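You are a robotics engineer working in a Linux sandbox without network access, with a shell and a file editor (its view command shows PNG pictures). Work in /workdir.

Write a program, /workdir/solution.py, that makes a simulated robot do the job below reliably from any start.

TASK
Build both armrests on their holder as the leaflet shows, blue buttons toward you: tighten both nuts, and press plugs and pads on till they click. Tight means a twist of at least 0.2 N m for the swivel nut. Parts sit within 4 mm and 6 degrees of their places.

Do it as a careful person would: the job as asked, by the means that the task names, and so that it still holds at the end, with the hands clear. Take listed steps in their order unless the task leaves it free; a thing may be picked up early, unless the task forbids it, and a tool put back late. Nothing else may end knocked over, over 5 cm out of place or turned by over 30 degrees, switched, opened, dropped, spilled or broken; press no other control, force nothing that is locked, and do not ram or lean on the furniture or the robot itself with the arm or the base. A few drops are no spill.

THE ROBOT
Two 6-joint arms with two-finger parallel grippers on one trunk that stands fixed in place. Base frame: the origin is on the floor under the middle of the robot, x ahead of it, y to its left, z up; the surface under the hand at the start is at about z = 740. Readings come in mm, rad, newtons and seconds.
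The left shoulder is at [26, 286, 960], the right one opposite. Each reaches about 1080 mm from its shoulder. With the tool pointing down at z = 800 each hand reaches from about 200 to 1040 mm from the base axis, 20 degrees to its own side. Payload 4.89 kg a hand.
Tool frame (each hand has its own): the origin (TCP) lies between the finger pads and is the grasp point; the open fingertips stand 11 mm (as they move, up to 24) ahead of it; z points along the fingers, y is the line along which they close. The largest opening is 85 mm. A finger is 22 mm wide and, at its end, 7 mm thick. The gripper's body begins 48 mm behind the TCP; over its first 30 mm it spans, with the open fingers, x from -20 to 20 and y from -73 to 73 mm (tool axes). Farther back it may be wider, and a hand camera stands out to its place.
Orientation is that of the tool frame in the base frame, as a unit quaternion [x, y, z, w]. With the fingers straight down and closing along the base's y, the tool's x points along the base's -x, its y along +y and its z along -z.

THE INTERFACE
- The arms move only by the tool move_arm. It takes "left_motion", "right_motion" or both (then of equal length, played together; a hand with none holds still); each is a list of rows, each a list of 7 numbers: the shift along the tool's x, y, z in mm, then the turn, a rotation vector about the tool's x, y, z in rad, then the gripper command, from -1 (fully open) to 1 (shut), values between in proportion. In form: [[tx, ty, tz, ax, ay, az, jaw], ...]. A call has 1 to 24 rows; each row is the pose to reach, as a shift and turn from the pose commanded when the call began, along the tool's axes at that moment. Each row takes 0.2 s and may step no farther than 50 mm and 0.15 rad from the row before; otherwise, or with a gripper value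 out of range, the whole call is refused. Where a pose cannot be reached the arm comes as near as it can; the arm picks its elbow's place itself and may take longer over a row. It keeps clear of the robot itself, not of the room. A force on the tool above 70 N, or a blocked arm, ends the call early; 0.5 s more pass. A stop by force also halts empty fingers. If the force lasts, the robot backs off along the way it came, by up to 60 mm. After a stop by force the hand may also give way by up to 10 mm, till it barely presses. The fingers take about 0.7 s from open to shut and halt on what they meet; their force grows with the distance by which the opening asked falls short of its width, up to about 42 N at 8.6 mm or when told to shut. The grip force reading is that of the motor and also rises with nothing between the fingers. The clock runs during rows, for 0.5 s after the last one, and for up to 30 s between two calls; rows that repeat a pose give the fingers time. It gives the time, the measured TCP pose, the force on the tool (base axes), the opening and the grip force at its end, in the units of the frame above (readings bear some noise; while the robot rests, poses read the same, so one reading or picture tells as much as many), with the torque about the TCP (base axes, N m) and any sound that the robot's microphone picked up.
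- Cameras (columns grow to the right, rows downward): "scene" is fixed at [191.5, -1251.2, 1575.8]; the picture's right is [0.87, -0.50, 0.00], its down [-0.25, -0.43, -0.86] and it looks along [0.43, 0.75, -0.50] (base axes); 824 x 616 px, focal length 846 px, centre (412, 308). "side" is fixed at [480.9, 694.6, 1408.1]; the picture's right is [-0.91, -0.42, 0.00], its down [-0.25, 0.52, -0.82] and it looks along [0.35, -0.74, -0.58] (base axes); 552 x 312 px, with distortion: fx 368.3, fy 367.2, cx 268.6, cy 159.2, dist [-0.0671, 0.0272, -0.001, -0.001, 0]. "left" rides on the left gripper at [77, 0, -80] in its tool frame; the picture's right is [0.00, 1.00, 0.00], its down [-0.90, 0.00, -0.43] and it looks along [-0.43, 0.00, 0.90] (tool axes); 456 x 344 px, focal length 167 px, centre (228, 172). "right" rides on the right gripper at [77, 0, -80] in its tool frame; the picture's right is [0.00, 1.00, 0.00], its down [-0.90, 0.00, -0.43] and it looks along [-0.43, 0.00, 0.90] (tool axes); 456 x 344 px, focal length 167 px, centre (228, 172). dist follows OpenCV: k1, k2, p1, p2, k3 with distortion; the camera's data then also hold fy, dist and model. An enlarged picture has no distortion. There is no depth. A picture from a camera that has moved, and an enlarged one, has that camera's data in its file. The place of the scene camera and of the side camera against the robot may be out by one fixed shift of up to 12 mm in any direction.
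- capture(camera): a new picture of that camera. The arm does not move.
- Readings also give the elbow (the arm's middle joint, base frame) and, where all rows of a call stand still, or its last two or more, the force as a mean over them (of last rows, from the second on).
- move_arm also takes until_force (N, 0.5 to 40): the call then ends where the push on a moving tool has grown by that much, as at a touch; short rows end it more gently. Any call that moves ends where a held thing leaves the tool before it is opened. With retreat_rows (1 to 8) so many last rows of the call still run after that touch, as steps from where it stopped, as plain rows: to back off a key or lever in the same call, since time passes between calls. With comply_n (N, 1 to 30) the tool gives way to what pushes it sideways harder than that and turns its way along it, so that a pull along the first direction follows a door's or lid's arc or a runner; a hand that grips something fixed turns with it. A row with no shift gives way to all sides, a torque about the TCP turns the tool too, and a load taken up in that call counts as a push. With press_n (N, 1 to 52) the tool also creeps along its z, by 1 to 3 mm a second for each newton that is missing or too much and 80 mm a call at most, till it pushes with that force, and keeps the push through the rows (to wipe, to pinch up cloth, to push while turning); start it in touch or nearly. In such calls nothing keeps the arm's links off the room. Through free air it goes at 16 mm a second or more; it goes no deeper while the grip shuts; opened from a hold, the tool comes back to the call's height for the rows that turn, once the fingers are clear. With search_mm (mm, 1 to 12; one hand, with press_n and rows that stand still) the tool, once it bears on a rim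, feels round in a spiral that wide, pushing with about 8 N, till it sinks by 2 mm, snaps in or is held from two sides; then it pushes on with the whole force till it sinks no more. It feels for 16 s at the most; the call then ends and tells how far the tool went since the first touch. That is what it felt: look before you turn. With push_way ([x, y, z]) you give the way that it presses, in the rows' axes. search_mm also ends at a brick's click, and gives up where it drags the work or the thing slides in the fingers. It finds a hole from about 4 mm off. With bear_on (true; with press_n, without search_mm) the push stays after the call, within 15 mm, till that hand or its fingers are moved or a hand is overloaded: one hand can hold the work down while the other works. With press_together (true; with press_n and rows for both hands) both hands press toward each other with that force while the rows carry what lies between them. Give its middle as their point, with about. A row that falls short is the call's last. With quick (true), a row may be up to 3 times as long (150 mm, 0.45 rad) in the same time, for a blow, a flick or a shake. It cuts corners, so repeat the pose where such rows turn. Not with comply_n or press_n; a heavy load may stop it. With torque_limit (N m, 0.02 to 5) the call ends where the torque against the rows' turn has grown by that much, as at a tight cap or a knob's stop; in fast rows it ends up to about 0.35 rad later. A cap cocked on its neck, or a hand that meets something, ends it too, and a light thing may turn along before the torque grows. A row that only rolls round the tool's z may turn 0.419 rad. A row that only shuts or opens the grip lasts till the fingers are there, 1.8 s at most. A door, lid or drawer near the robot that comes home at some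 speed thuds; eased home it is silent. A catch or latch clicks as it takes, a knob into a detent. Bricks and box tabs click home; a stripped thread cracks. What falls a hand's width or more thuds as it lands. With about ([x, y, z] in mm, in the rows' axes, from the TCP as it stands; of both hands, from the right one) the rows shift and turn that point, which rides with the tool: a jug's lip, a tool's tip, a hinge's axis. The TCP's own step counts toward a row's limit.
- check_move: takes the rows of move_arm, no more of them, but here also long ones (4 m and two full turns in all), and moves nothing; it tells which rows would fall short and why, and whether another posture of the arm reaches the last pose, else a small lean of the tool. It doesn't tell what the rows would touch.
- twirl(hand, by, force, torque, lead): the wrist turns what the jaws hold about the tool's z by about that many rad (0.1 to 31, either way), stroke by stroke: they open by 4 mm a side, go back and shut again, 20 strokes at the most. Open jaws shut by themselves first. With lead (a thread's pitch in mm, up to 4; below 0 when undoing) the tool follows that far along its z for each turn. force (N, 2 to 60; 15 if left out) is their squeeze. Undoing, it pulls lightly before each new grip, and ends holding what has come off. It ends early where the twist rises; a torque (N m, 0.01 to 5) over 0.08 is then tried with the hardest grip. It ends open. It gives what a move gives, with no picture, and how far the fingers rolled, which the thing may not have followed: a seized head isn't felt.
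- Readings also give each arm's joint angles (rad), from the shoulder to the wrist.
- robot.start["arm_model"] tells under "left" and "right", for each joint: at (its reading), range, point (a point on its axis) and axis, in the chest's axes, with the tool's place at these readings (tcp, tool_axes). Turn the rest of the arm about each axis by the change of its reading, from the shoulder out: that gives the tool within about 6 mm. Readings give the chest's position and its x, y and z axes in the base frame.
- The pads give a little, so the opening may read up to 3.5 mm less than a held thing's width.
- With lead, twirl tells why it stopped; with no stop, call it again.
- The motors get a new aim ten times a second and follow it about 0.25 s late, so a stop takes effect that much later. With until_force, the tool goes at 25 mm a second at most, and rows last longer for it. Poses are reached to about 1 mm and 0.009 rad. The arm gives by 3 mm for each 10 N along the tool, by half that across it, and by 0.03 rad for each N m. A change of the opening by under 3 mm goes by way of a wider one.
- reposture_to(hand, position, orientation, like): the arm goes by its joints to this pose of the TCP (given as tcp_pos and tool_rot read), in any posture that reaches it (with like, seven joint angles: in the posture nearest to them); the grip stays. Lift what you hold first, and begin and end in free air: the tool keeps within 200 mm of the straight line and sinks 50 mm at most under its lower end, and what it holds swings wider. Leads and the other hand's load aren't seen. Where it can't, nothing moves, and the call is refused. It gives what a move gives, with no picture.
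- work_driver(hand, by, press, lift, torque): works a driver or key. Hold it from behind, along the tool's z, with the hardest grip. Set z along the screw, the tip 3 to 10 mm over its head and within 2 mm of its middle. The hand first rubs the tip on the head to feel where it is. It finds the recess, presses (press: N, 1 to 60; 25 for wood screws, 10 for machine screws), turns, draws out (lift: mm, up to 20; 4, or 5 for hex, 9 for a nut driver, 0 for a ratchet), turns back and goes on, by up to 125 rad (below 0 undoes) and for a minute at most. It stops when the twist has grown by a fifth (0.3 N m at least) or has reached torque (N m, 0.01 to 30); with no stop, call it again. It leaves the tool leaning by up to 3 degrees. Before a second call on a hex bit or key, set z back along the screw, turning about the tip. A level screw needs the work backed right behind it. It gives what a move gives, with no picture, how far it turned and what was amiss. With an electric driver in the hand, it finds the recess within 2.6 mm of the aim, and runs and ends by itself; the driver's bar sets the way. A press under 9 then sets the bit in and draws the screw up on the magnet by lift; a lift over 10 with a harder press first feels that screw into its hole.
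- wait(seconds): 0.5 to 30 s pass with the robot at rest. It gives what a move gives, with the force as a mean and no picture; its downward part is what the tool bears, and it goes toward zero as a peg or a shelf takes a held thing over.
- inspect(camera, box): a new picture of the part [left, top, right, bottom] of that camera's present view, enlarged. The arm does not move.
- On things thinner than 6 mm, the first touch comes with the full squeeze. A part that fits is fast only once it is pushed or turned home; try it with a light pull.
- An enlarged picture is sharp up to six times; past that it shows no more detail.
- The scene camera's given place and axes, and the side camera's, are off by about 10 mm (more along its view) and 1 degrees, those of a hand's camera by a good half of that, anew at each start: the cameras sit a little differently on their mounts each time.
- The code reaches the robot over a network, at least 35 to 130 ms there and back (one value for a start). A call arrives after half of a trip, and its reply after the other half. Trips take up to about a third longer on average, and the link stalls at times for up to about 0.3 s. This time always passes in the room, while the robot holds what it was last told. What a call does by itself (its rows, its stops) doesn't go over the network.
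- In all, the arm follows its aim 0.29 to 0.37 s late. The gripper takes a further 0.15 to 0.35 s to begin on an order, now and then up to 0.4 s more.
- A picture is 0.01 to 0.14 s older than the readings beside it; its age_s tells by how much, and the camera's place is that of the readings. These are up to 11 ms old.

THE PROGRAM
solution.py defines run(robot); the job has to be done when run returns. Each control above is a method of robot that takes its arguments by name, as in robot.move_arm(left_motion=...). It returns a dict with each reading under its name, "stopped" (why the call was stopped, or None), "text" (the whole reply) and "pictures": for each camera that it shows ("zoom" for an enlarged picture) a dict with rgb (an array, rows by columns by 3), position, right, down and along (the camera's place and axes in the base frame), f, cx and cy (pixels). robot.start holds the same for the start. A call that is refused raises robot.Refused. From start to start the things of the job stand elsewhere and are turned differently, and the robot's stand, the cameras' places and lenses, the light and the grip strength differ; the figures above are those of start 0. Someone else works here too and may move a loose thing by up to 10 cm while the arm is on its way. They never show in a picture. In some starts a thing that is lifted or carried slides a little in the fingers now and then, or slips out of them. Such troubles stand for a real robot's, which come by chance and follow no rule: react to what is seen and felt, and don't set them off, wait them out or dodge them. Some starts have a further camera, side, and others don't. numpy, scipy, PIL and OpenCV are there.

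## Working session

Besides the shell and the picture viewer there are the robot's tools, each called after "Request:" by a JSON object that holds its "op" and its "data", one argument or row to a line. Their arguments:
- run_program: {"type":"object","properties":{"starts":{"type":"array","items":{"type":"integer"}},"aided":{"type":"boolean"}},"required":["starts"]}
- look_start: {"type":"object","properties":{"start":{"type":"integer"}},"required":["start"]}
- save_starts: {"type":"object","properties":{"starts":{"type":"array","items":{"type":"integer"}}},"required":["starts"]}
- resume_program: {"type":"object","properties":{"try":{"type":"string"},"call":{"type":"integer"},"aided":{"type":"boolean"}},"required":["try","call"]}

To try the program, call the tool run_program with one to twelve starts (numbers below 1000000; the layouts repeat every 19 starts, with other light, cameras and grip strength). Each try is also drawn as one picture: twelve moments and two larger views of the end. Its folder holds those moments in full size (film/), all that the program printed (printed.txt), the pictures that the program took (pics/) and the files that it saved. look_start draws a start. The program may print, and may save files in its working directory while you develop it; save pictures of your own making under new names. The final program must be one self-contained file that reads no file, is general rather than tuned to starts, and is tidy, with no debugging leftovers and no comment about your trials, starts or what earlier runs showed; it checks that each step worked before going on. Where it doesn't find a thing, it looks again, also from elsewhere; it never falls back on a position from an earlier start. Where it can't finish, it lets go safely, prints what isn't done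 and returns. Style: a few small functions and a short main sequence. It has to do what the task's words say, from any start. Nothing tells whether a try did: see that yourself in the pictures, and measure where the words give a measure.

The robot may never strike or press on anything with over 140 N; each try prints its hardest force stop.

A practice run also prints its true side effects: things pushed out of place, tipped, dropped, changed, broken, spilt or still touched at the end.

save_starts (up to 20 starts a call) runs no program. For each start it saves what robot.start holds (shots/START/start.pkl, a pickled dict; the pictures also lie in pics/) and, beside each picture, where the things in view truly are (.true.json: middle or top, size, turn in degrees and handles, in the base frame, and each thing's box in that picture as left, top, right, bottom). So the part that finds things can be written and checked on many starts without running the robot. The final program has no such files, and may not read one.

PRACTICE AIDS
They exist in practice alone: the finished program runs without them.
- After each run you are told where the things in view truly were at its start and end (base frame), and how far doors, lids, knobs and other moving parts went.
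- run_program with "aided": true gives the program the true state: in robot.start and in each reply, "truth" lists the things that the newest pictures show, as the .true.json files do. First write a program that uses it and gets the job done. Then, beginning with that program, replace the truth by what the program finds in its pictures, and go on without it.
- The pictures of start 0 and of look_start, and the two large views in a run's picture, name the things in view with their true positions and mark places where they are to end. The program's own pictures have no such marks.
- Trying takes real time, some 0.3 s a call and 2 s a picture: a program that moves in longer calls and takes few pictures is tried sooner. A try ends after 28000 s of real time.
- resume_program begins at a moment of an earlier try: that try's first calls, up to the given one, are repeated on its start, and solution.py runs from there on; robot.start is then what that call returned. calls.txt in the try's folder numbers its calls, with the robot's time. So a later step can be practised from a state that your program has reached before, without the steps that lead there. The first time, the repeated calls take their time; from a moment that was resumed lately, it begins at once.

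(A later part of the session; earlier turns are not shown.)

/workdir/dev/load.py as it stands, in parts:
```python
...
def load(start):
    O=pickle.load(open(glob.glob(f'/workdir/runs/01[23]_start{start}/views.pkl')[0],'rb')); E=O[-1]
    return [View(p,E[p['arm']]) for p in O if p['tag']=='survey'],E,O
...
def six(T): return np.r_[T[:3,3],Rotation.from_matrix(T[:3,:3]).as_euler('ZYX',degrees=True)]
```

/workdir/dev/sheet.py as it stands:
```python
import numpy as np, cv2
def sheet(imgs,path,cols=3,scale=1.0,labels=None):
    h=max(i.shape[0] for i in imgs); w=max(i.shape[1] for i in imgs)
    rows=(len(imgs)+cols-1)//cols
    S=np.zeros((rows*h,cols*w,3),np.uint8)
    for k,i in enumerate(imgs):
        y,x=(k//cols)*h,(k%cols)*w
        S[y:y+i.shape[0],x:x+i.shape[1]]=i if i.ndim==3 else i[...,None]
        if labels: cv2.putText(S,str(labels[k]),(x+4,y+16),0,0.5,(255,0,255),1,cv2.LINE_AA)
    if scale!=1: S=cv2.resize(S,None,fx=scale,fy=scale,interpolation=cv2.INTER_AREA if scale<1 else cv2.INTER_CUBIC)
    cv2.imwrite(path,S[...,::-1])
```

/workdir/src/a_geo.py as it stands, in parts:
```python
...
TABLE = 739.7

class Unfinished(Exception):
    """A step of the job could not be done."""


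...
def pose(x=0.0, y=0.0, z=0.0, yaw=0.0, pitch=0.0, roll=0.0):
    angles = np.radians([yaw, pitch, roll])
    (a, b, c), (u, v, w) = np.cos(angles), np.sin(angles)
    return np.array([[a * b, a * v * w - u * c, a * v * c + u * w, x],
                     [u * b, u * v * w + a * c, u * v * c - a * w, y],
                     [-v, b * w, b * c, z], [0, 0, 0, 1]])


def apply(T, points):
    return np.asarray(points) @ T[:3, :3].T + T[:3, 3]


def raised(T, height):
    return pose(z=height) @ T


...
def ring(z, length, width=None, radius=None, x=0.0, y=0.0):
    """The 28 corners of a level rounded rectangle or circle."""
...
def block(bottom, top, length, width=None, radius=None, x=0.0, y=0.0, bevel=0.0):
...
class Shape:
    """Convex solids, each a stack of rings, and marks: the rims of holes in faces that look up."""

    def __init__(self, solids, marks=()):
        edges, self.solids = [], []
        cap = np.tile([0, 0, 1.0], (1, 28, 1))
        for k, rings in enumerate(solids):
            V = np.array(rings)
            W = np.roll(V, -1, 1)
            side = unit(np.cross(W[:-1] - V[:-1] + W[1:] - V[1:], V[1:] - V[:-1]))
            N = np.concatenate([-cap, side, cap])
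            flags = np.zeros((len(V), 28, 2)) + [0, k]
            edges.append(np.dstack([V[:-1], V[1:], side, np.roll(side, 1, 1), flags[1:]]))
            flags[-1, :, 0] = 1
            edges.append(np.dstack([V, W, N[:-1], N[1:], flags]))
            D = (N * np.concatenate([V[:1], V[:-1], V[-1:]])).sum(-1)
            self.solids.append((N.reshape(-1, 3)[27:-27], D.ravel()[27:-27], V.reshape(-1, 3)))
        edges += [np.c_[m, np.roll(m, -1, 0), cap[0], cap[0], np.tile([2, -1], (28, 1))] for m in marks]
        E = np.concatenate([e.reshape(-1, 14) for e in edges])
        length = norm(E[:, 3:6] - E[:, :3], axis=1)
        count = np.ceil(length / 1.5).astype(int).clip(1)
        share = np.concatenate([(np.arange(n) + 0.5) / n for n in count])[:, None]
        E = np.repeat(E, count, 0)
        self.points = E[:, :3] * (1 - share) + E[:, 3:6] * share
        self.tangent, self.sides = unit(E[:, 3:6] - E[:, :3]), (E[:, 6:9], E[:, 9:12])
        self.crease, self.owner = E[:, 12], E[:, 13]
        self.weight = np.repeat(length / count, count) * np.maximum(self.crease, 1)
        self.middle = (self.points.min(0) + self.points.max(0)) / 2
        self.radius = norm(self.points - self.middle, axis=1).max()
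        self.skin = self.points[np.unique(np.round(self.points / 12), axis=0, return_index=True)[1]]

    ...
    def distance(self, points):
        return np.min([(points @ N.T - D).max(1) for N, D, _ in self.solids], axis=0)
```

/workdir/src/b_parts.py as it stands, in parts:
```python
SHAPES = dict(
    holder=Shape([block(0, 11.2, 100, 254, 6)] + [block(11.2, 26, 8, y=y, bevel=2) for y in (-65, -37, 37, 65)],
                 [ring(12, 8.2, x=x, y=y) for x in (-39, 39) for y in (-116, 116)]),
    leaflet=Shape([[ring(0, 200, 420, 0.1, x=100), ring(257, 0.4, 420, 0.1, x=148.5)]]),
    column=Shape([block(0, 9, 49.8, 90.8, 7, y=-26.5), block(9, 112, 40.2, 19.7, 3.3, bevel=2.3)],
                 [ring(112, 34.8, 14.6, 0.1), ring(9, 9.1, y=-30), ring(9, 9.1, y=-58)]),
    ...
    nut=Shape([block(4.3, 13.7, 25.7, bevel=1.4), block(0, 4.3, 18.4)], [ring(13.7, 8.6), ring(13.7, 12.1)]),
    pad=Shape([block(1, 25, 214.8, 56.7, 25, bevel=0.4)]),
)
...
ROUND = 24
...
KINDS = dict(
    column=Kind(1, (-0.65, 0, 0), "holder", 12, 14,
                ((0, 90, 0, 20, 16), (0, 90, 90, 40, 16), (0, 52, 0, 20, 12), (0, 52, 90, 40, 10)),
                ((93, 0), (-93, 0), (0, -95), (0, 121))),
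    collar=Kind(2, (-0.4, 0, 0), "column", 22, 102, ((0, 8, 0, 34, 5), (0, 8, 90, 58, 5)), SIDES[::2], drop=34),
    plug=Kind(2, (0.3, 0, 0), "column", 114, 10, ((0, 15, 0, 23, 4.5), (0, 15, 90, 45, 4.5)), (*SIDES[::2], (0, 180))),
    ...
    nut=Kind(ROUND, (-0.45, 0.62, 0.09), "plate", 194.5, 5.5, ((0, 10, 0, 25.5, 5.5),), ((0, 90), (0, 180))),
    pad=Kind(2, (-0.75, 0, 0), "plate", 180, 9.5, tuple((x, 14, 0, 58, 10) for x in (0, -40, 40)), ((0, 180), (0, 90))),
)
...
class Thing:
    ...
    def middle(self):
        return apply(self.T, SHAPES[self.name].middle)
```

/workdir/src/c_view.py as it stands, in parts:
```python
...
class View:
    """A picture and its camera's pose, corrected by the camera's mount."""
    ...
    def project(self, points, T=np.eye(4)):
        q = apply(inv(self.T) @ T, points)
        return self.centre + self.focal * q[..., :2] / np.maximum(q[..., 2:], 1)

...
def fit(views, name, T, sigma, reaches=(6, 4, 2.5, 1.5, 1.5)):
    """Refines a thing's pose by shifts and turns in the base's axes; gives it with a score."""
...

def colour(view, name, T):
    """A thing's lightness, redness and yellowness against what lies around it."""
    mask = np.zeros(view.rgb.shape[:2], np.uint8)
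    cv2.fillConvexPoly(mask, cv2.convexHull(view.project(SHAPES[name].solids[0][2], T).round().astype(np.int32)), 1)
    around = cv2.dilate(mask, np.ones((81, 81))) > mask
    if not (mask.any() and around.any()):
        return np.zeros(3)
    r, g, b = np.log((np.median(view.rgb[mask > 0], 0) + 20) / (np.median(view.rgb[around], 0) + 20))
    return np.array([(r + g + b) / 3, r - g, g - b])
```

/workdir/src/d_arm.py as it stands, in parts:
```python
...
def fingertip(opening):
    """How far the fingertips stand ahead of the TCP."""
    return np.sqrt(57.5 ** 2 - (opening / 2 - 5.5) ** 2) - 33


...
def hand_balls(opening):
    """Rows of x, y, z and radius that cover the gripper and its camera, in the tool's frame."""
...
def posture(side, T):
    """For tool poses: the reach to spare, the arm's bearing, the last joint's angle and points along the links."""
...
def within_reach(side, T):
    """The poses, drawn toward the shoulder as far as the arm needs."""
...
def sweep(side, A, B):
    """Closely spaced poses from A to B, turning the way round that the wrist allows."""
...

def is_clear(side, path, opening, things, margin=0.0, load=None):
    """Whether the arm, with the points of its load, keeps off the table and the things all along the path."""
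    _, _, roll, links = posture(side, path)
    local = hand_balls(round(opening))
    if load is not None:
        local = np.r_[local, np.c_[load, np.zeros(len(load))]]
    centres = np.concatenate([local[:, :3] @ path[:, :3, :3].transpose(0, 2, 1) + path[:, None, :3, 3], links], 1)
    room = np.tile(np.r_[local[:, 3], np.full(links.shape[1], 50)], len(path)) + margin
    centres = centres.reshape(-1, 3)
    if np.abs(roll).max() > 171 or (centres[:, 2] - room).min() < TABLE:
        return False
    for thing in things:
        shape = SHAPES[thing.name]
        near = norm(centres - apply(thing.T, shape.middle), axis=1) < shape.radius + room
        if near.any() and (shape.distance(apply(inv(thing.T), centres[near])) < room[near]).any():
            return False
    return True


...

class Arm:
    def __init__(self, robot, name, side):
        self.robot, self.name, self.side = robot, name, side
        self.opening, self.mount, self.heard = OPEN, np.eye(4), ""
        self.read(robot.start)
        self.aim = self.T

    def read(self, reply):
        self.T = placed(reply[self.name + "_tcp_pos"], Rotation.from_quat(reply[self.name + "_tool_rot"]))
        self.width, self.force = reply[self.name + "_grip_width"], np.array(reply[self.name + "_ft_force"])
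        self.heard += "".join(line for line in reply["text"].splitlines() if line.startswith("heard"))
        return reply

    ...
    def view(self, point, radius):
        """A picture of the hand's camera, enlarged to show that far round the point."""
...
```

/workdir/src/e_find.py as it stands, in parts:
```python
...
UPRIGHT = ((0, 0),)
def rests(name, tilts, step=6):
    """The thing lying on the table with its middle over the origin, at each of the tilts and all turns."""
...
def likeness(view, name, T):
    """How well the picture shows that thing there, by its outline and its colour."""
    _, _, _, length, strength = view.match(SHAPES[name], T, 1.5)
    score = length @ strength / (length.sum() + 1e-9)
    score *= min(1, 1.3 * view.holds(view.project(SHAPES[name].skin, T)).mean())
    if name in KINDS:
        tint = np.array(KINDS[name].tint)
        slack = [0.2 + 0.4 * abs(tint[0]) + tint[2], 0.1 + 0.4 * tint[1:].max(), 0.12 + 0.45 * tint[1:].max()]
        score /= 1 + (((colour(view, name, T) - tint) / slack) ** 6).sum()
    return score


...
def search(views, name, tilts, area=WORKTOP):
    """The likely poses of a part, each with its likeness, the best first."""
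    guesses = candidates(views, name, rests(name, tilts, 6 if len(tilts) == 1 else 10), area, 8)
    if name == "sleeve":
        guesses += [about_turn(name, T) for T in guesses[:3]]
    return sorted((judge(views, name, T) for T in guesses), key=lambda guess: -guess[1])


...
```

View /workdir/pics/a.png

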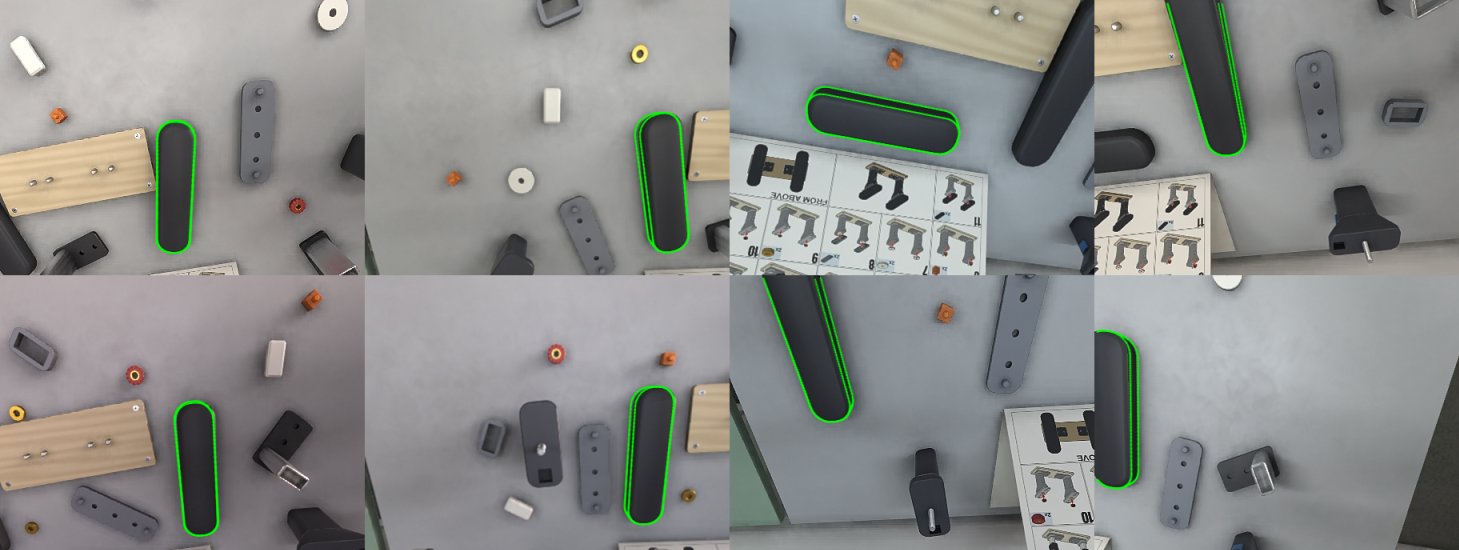

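```bash
cd /workdir; export OMP_NUM_THREADS=1 OPENBLAS_NUM_THREADS=1; python - <<'EOF'
s=open('/workdir/src/a_geo.py').read()
s=s.replace("def __init__(self, solids, marks=()):","def __init__(self, solids, marks=(), sharp=True):").replace("flags[-1, :, 0] = 1","flags[-1, :, 0] = sharp")
open('/workdir/src/a_geo.py','w').write(s)
EOF
cat > dev/q.py <<'EOF'
exec(open('/workdir/dev/load.py').read())
R=[pickle.load(open(f,'rb')) for f in sorted(glob.glob('/workdir/runs/01[4567]_start19/views.pkl'))]
for h,(z1,b1),(z2,b2),L,W in ((22,(28,2),(32,8),214.8,56.7),(20,(27,2.5),(31,9),215,57),(22,(27,1.5),(31,7),215,57),(18,(26,2.3),(31,9),215.4,57.2),(23,(28,2.5),(31,9),215,57)):
    SHAPES['pad']=Shape([[ring(z,L-2*b,W-2*b,25-b) for z,b in ((1,0),(h,0),(z1,b1),(z2,b2))]],sharp=False); print(h,z1,b1,z2,b2)
    for O in R[1:]:
        a,b=[p for p in O if p.get('name')=='pad'][:2]
        A,s1=fit([View(a,a['mount'])],'pad',a['T'],(3,3,0,3)); B0=b['T0']@inv(a['T'])@A
        B,s2=fit([View(b,b['mount'])],'pad',B0,(2,2,2,3,1,1),(8,5,3,2,1.5)); print('   ',six(A)[:4],round(s1,2),six(inv(B0)@B),round(s2,2))
EOF
python dev/q.py
```

```text
22 28 2 32 8
    [ 910.5 -176.8  739.7  -67.4] 0.66 [ 2.1  1.5  0.3 -0.2  0.5  0. ] 0.7
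    [ 910.5 -176.8  739.7  -67.4] 0.67 [ 2.2 -0.9  0.2 -0.1  0.6  0.2] 0.7
    [ 910.8 -176.8  739.7  -67.4] 0.66 [ 2.4 -0.6  0.3  0.   0.5  0.3] 0.72
20 27 2.5 31 9
    [ 910.9 -177.9  739.7  -67.5] 0.63 [ 1.   1.5  2.  -0.2  0.6  0.1] 0.7
    [ 910.9 -178.   739.7  -67.4] 0.64 [ 1.  -0.8  1.9 -0.1  0.6  0.3] 0.7
    [ 911.1 -177.9  739.7  -67.4] 0.63 [ 1.3 -0.5  2.   0.1  0.4  0.2] 0.71
22 27 1.5 31 7
    [ 910.7 -177.2  739.7  -67.4] 0.68 [ 1.7  1.4 -0.2 -0.2  0.5 -0. ] 0.7
    [ 910.7 -177.2  739.7  -67.4] 0.68 [ 1.7 -1.  -0.3 -0.1  0.7 -0. ] 0.71
    [ 911.  -177.3  739.7  -67.4] 0.68 [ 2.  -0.7 -0.3  0.1  0.6 -0.1] 0.73
18 26 2.3 31 9
    [ 911.6 -178.6  739.7  -67.8] 0.52 [ 0.5  1.2  2.6  0.1  0.5 -0.3] 0.69
    [ 911.7 -178.7  739.7  -67.7] 0.53 [ 0.4 -1.3  2.6  0.2  0.6 -0.3] 0.69
    [ 911.7 -178.6  739.7  -67.8] 0.52 [ 0.9 -0.8  2.7  0.5  0.5 -0.1] 0.7
23 28 2.5 31 9
    [ 910.7 -177.3  739.7  -67.4] 0.66 [ 1.3  1.2 -0.2 -0.2  0.5  0.1] 0.71
    [ 910.8 -177.2  739.7  -67.4] 0.66 [ 1.2 -1.3 -0.4 -0.1  0.7 -0. ] 0.72
    [ 911.1 -177.4  739.7  -67.4] 0.67 [ 1.4 -1.  -0.2  0.1  0.4  0. ] 0.74
```

```bash
cd /workdir; export OMP_NUM_THREADS=1 OPENBLAS_NUM_THREADS=1; sed -i 's/^for h,(z1,b1).*/for h,(z1,b1),(z2,b2),L,W in ((24.5,(28,3),(31,10),214.8,56.7),(24,(28,3.5),(31,11),215,57),(24,(28,3),(31,11),216,57)):/' dev/q.py; python dev/q.py
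```

```text
24.5 28 3 31 10
    [ 911.1 -178.   739.7  -67.4] 0.66 [ 0.5  1.1 -1.2 -0.3  0.5 -0.1] 0.72
    [ 911.1 -177.9  739.7  -67.3] 0.66 [ 0.5 -1.3 -1.1 -0.1  0.4 -0.1] 0.72
    [ 911.5 -178.2  739.7  -67.4] 0.66 [ 0.5 -1.  -1.   0.   0.1 -0.1] 0.73
24 28 3.5 31 11
    [ 911.3 -178.5  739.7  -67.3] 0.66 [-0.   1.1 -1.1 -0.3  0.4 -0. ] 0.72
    [ 911.4 -178.6  739.7  -67.3] 0.65 [-0.3 -1.3 -1.  -0.2  0.4 -0.2] 0.72
    [ 911.7 -178.7  739.7  -67.4] 0.66 [ 0.  -1.  -0.9  0.   0.1 -0.1] 0.73
24 28 3 31 11
    [ 910.7 -177.1  739.7  -67.3] 0.62 [ 2.   1.1 -1.2 -0.3  0.6  0.1] 0.72
    [ 910.7 -177.1  739.7  -67.3] 0.62 [ 1.8 -1.3 -1.2 -0.1  0.5 -0. ] 0.72
    [ 911.  -177.1  739.7  -67.4] 0.62 [ 2.2 -1.  -1.   0.   0.1 -0.1] 0.73
```

```bash
cd /workdir; export OMP_NUM_THREADS=1 OPENBLAS_NUM_THREADS=1; python - <<'EOF'
import re
s=open('/workdir/src/b_parts.py').read()
s=s.replace("pad=Shape([block(1, 25, 214.8, 56.7, 25, bevel=0.4)]),","pad=Shape([[ring(z, 215 - 2 * inset, 57 - 2 * inset, 25 - inset) for z, inset in ((1, 0), (23.5, 0), (28, 3.5), (31.5, 11))]],\n              sharp=False),")
s=s.replace("tuple((x, 14, 0, 58, 10) for x in (0, -40, 40)), ((0, 180), (0, 90))),","((0, 14, 0, 58, 10), (0, 21, 0, 58, 7), (-45, 14, 0, 58, 10), (45, 14, 0, 58, 10)),\n             ((0, 180), (0, 90))),")
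open('/workdir/src/b_parts.py','w').write(s)

s=open('/workdir/src/a_geo.py').read()
s=s.replace('''class Unfinished(Exception):
    """A step of the job could not be done."""
''','''class Setback(Exception):
    """A step went otherwise than planned: the robot has to look again before it goes on."""
''')
open('/workdir/src/a_geo.py','w').write(s)

s=open('/workdir/src/c_view.py').read()
i=s.index("def colour(view")
s=s[:i]+'''def colour(view, name, T):
    """A thing's lightness, redness and yellowness against the table around it."""
    mask = np.zeros(view.rgb.shape[:2], np.uint8)
    cv2.fillConvexPoly(mask, cv2.convexHull(view.project(SHAPES[name].solids[0][2], T).round().astype(np.int32)), 1)
    if not 0 < mask.mean() < 0.9:
        return np.zeros(3)
    inside, around = (np.log(view.rgb[where][::3] + 20.0) @ [[1 / 3, 1, 0], [1 / 3, -1, 1], [1 / 3, 0, -1]]
                      for where in (mask > 0, cv2.dilate(mask, np.ones((141, 141))) > mask))
    return np.median(inside, 0) - np.r_[np.median(around[:, 0]), np.percentile(around[:, 1:], 25, axis=0)]
'''
open('/workdir/src/c_view.py','w').write(s)

s=open('/workdir/src/e_find.py').read()
s=s.replace("slack = [0.2 + 0.4 * abs(tint[0]) + tint[2], 0.1 + 0.4 * tint[1:].max(), 0.12 + 0.45 * tint[1:].max()]","slack = [0.25 + abs(tint[2]), 0.11, 0.14] + 0.38 * np.abs(tint)")
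s=s.replace('''if name == "sleeve":''','''if name in ("sleeve", "column"):''')
open('/workdir/src/e_find.py','w').write(s)

s=open('/workdir/src/d_arm.py').read()
i=s.index("def is_clear("); j=s.index("class Arm:")
s=s[:i]+'''def gaps(side, poses, opening, things, load=None):
    """For tool poses: the room left over the table, that of the arm's thick parts alone, and to each thing."""
    local = hand_balls(round(opening))
    if load is not None:
        local = np.r_[local, np.c_[load, np.zeros(len(load))]]
    links = posture(side, poses)[3]
    centres = np.concatenate([local[:, :3] @ poses[:, :3, :3].transpose(0, 2, 1) + poses[:, None, :3, 3], links], 1)
    radii = np.r_[local[:, 3], np.full(links.shape[1], 50)]
    height = centres[..., 2] - radii - TABLE
    rows = [height.min(1), height[:, radii > 15].min(1)]
    for thing in things:
        shape, inside = SHAPES[thing.name], apply(inv(thing.T), centres)
        gap = norm((np.abs(inside - shape.middle) - shape.half).clip(0), axis=-1) - radii
        near = gap < 25
        gap[near] = np.maximum(shape.distance(inside[near]) - radii[near.nonzero()[1]], np.where(gap[near] > 0, gap[near], -99))
        rows.append(gap.min(1))
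    return np.array(rows)


def route(side, A, B, opening, things, load=None):
    """The lowest clear way from A to B, as three legs: up, across and down."""
    @lru_cache(None)
    def climb(at_end, rise):
        low = B if at_end else A
        leg = sweep(side, low, within_reach(side, raised(low, rise)))
        room = gaps(side, leg, opening, things, load)
        return leg if (room >= np.minimum(room[:, :1], 4) - 0.5).all() else None

    rises = (0, 25, 50, 80, 120, 170, 220, 280, 340)
    for margin in (22, 8):
        for first, last in sorted(product(rises, rises), key=lambda pair: sum(pair) + max(pair)):
            up, down = climb(False, first), climb(True, last)
            if up is not None and down is not None:
                across = sweep(side, up[-1], down[-1])
                if np.abs(posture(side, across)[2]).max() < 174 and gaps(side, across, opening, things, load).min() > margin:
                    return [up, across, down[::-1]]
    raise Setback("there is no clear way for the arm")


'''+s[j:]
open('/workdir/src/d_arm.py','w').write(s)
s=open('/workdir/src/a_geo.py').read()
s=s.replace('''        self.middle = (self.points.min(0) + self.points.max(0)) / 2
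''','''        self.half = np.ptp(self.points, axis=0) / 2
        self.middle = self.points.min(0) + self.half
''')
open('/workdir/src/a_geo.py','w').write(s)
EOF
cat > src/f_plan.py <<'EOF'


# ---------------------------------------------------------------- planning

SLACK = 12.0


@dataclass
class Move:
    """A part's way to a goal: the arm's side, the tool's pose in the part's frame and the width held."""
    cost: float
    side: int
    thing: Thing
    goal: np.ndarray
    grasp: np.ndarray
    width: float


def backed(T, share=1.0):
    """The pose from which the hand goes in to T, and to which it withdraws."""
    return raised(T, 25 * share) @ pose(z=-50 * share)


@lru_cache(None)
def grasps(name):
    """For each pinch of a part: its width, the tool's poses in the part's frame and their costs."""
    kind, found = KINDS[name], []
    options = np.array(list(product(range(0, 360, 15 if kind.turns == ROUND else 180),
                                    (-5, 5, *range(-180, 180, 10)), (0, -7, 7), (1, 0.7, 0.45))))
    for rank, (x, z, turn, width, depth) in enumerate(kind.pinches):
        poses = [pose(x, 0, z, turn + yaw, 180 - lean) @ pose(aside, 0, share * depth - fingertip(width))
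                 for yaw, lean, aside, share in options]
        found.append((width, np.array(poses), 3 * rank + 0.4 * np.abs(options[:, 2]) + 12 * (1 - options[:, 3])))
    return found


def effort(side, poses, opening, things, rise=30):
    """What it costs to go in to each of these tool poses and to lift from it; infinite where it can't be done."""
    samples = np.array([poses, raised(poses, rise), backed(poses, 0.4), backed(poses)])
    spare, _, roll, _ = posture(side, samples)
    lean, roll = np.degrees(np.arccos(-poses[:, 2, 2].clip(-1, 1))), np.abs(roll).max(0)
    possible = (spare.min(0) > 4) & (roll < 166) & (lean < 76) & (np.abs(poses[:, 2, 1]) < 0.35)
    cost = np.where(possible, 0.15 * lean + (roll / 120) ** 2, np.inf)
    if possible.any():
        room = gaps(side, samples[:, possible].reshape(-1, 4, 4), opening, things).reshape(2 + len(things), 4, -1).min(1)
        cost[possible] += np.where(room.min(0) > 0.8, ((14 - room[1:]).clip(0) ** 2).sum(0) / 20, np.inf)
    return cost


def lever(name, T, poses):
    """How far the part's weight hangs beside the line on which the fingers close."""
    return np.abs(np.cross(apply(T, SHAPES[name].middle) - poses[:, :3, 3], poses[:, :3, 1])[:, 2])


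def pickups(side, thing, things):
    """For each pinch: its width and the grasps that can take the part up, with their costs, the best first."""
    near = [other for other in things if norm(other.middle - thing.middle) < 330 + SHAPES[other.name].radius]
    for width, G, cost in grasps(thing.name):
        cost = cost + 0.15 * lever(thing.name, thing.T, thing.T @ G) + effort(side, thing.T @ G, width + SLACK, near)
        best = np.argsort(cost)[:min(400, np.isfinite(cost).sum())]
        if len(best):
            yield width, G[best], cost[best]


def plan(side, thing, goals, things, rise=30):
    """The easiest move of a part to one of the goals, or None."""
    others, moves = [other for other in things if other is not thing], []
    for width, G, cost in pickups(side, thing, things):
        poses = (np.array(goals)[:, None] @ G).reshape(-1, 4, 4)
        turn = np.degrees(np.arccos((np.trace(np.array(goals)[:, :3, :3] @ thing.T[:3, :3].T, axis1=1, axis2=2) / 2 - 0.5).clip(-1, 1)))
        cost = (cost + 0.01 * turn[:, None]).ravel()
        best = np.argsort(cost + effort(side, poses, width + SLACK, [], rise))[:300]
        cost = cost[best] + effort(side, poses[best], width + SLACK, others, rise)
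        goal, grasp = divmod(best[cost.argmin()], len(G))
        moves.append(Move(cost.min(), side, thing, goals[goal], G[grasp], width))
    return cheapest(moves)


def cheapest(moves):
    return min((move for move in moves if move and move.cost < np.inf), key=lambda move: move.cost, default=None)


def free_spots(thing, things, side):
    """Places on the table, near the part, that have room for it and for the hand of that side."""
    spots = np.array(list(product(range(500, 960, 25), range(-600, 490, 25), [TABLE + 10])))
    reach = norm(spots[:, :2] - [60, 420 * side], axis=1)
    cost = norm(spots - thing.middle, axis=1) + 20 * (np.abs(reach - 630) - 170).clip(0)
    radius = SHAPES[thing.name].radius
    for other in things:
        if other is not thing:
            points = apply(other.T, SHAPES[other.name].skin)
            room = norm(spots[:, None, :2] - points[:, :2], axis=-1).min(1)
            tall = points[:, 2].max() > TABLE + 60 or other.name == "holder"
            cost += 10 * (max(radius + 35, 130 * tall) - room).clip(0) + 1e4 * (room < radius + 8)
    chosen = []
    for spot in spots[np.argsort(cost)[:(cost < 1e4).sum()]]:
        if len(chosen) < 4 and all(norm(spot - other) > 110 for other in chosen):
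            chosen.append(spot)
    return [pose(*spot[:2]) for spot in chosen]


def restaging(thing, things, side):
    """A move that stands the part upright on a free spot within that side's reach, or at least tips it that way."""
    steps = [tilt for tilt in KINDS[thing.name].falls if pose(0, 0, 0, 0, *tilt)[2, 2] > thing.T[2, 2] + 0.3]
    for tilts in (UPRIGHT, steps) if steps else (UPRIGHT,):
        for spot in free_spots(thing, things, side):
            goals = [spot @ pose(yaw=yaw) @ rest for rest in rests(thing.name, tilts, 360) for yaw in range(0, 360, 30)]
            move = cheapest(plan(arm_side, thing, goals, things) for arm_side in (1, -1))
            if move:
                return move
    return None
EOF
cat > dev/plan1.py <<'EOF'
exec(open('/workdir/dev/load.py').read())
def seat(H,name,side):
    k=KINDS[name]; return H@pose(k.ahead,95*side,k.height,(90-90*side)*(name=='column'))
def desc(m):
    a,b=m.thing.T@m.grasp,m.goal@m.grasp
    return f"{m.cost:.0f}(w{m.width:.0f} L{np.degrees(np.arccos(-a[2,2])):.0f}/{np.degrees(np.arccos(-b[2,2].clip(-1,1))):.0f})"
for lay in map(int,sys.argv[1:]):
    t0=time.process_time(); things=[Thing(n,T) for n,T in pickle.load(open(f'/workdir/dev/found{lay}.pkl','rb'))]
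    H=things[0].T.copy(); H[2,3]=TABLE; loose=things[2:]; line=''
    for name,k in KINDS.items():
        line+=' '+name[:4]
        for side in (-1,1):
            th=max((t for t in loose if t.name==name),key=lambda t:t.middle[1]*side)
            S=seat(H,name,side); goals=[raised(S,k.drop)@pose(yaw=360*i/k.turns) for i in range(k.turns)]
            m=plan(side,th,goals,things,k.entry+20-k.drop)
            if not m:
                m=restaging(th,things,side)
                if m:
                    line+=' STAGE'+desc(m)+str(m.goal[:2,3].round()); th.T=m.goal; m=plan(side,th,goals,things,k.entry+20-k.drop)
            if m:
                if m.cost>22: line+=' '+desc(m)
                try: legs=route(side,th.T@m.grasp,raised(m.goal,k.entry+20-k.drop)@m.grasp,m.width,[t for t in things if t is not th],apply(inv(m.grasp),SHAPES[name].skin))
                except Setback: line+=' NOROUTE'
            else: line+=f' NONE{side}'
            loose.remove(th); th.T=S
    print(lay,line,f'{time.process_time()-t0:.0f}s',flush=True)
EOF
(python dev/find1.py 57 58 59 60 61 62 63 64 65 66 > /tmp/a.txt 2>&1 &  python dev/find1.py 67 68 69 70 71 72 73 74 75 > /tmp/b.txt 2>&1; wait); cat /tmp/a.txt /tmp/b.txt | cut -c1-200 | sed 's/leaflet.*\] //' ; python dev/plan1.py 0
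```

```text
57 0.49 pad 0.65/0.10 sle 0.58/0.26 col 0.54/0.27 pla 0.41/0.25 col 0.49/0.22 dis 0.70/0.18 nut 0.61/0.22 spa 0.68/0.03 lat 0.53/0.01 plu 0.43/0.23 28s
58 0.5 pad 0.60/0.16 sle 0.61/0.20 col 0.51/0.20 pla 0.45/0.16 col 0.44/0.16 dis 0.69/0.18 nut 0.59/0.19 spa 0.62/0.04 lat 0.49/0.07 plu 0.35/0.11 25s
59 0.51 pad 0.59/0.26 sle 0.57/0.32 col 0.62/0.34 pla 0.47/0.34 col 0.52/0.25 dis 0.74/0.33 nut 0.60/0.16 spa 0.62/0.03 lat 0.58/0.02 plu 0.46/0.25 27s
60 0.51 pad 0.62/0.38 sle 0.64/0.11 col 0.66/0.30 pla 0.53/0.26 col 0.53/0.25 dis 0.73/0.19 nut 0.60/0.11 spa 0.73/0.09 lat 0.58/0.06 plu 0.41/0.00 27s
61 0.47 pad 0.69/0.12 sle 0.71/0.07 col 0.62/0.34 pla 0.54/0.17 col 0.58/0.25 dis 0.70/0.18 nut 0.65/0.18 spa 0.66/0.06 lat 0.63/0.07 plu 0.46/0.00 33s
62 0.42 pad 0.66/0.35 sle 0.63/0.11 col 0.57/0.30 pla 0.38/0.23 col 0.47/0.27 dis 0.68/0.20 nut 0.57/0.22 spa 0.59/0.04 lat 0.63/0.06 plu 0.40/0.01 27s
63 0.46 pad 0.67/0.03 sle 0.62/0.09 col 0.56/0.27 pla 0.47/0.14 col 0.50/0.26 dis 0.64/0.18 nut 0.53/0.20 spa 0.60/0.09 lat 0.54/0.06 plu 0.38/0.00 25s
64 0.49 pad 0.63/0.09 sle 0.55/0.18 col 0.56/0.29 pla 0.45/0.12 col 0.51/0.18 dis 0.73/0.19 nut 0.56/0.20 spa 0.66/0.04 lat 0.54/0.08 plu 0.39/0.01 25s
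65 0.44 pad 0.69/0.33 sle 0.67/0.16 col 0.58/0.25 pla 0.51/0.18 col 0.52/0.23 dis 0.70/0.20 nut 0.58/0.17 spa 0.59/0.04 lat 0.55/0.06 plu 0.42/0.00 26s
66 0.43 pad 0.68/0.26 sle 0.53/0.07 col 0.48/0.26 pla 0.51/0.19 col 0.52/0.17 dis 0.65/0.12 nut 0.57/0.14 spa 0.61/0.07 lat 0.56/0.04 plu 0.43/0.00 27s
67 0.49 pad 0.66/0.16 sle 0.65/0.23 col 0.56/0.25 pla 0.49/0.13 col 0.44/0.24 dis 0.68/0.18 nut 0.60/0.15 spa 0.66/0.04 lat 0.55/0.05 plu 0.40/0.00 29s
68 0.48 pad 0.51/0.35 sle 0.57/0.18 col 0.55/0.26 pla 0.48/0.22 col 0.45/0.21 dis 0.69/0.22 nut 0.60/0.20 spa 0.67/0.05 lat 0.63/0.04 plu 0.41/0.05 27s
69 0.39 pad 0.65/0.34 sle 0.53/0.08 col 0.50/0.28 pla 0.48/0.21 col 0.43/0.21 dis 0.68/0.20 nut 0.55/0.17 spa 0.60/0.04 lat 0.60/0.07 plu 0.38/0.00 25s
70 0.41 pad 0.41/0.03 sle 0.53/0.04 col 0.50/0.24 pla 0.40/0.15 col 0.39/0.23 dis 0.69/0.13 nut 0.51/0.26 spa 0.54/0.08 lat 0.49/0.06 plu 0.42/0.20 28s
71 0.5 pad 0.62/0.16 sle 0.65/0.03 col 0.56/0.24 pla 0.46/0.13 col 0.53/0.29 dis 0.68/0.16 nut 0.65/0.15 spa 0.57/0.04 lat 0.58/0.06 plu 0.43/0.01 30s
72 0.41 pad 0.52/0.04 sle 0.46/0.10 col 0.41/0.18 pla 0.41/0.18 col 0.42/0.18 dis 0.68/0.15 nut 0.57/0.23 spa 0.58/0.05 lat 0.54/0.05 plu 0.40/0.00 28s
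73 0.4 pad 0.61/0.14 sle 0.49/0.12 col 0.52/0.21 pla 0.44/0.20 col 0.50/0.24 dis 0.65/0.20 nut 0.52/0.16 spa 0.51/0.08 lat 0.50/0.06 plu 0.35/0.12 25s
74 0.48 pad 0.68/0.34 sle 0.63/0.02 col 0.56/0.23 pla 0.44/0.20 col 0.53/0.21 dis 0.72/0.15 nut 0.61/0.21 spa 0.68/0.06 lat 0.60/0.07 plu 0.41/0.00 25s
75 0.47 pad 0.59/0.20 sle 0.49/0.06 col 0.48/0.18 pla 0.52/0.28 col 0.44/0.19 dis 0.58/0.20 nut 0.60/0.19 spa 0.65/0.04 lat 0.61/0.02 plu 0.39/0.17 26s
0  colu coll plug slee latc disc plat 30(w48 L20/20) spac nut pad NOROUTE 32(w58 L10/10) 29s
```

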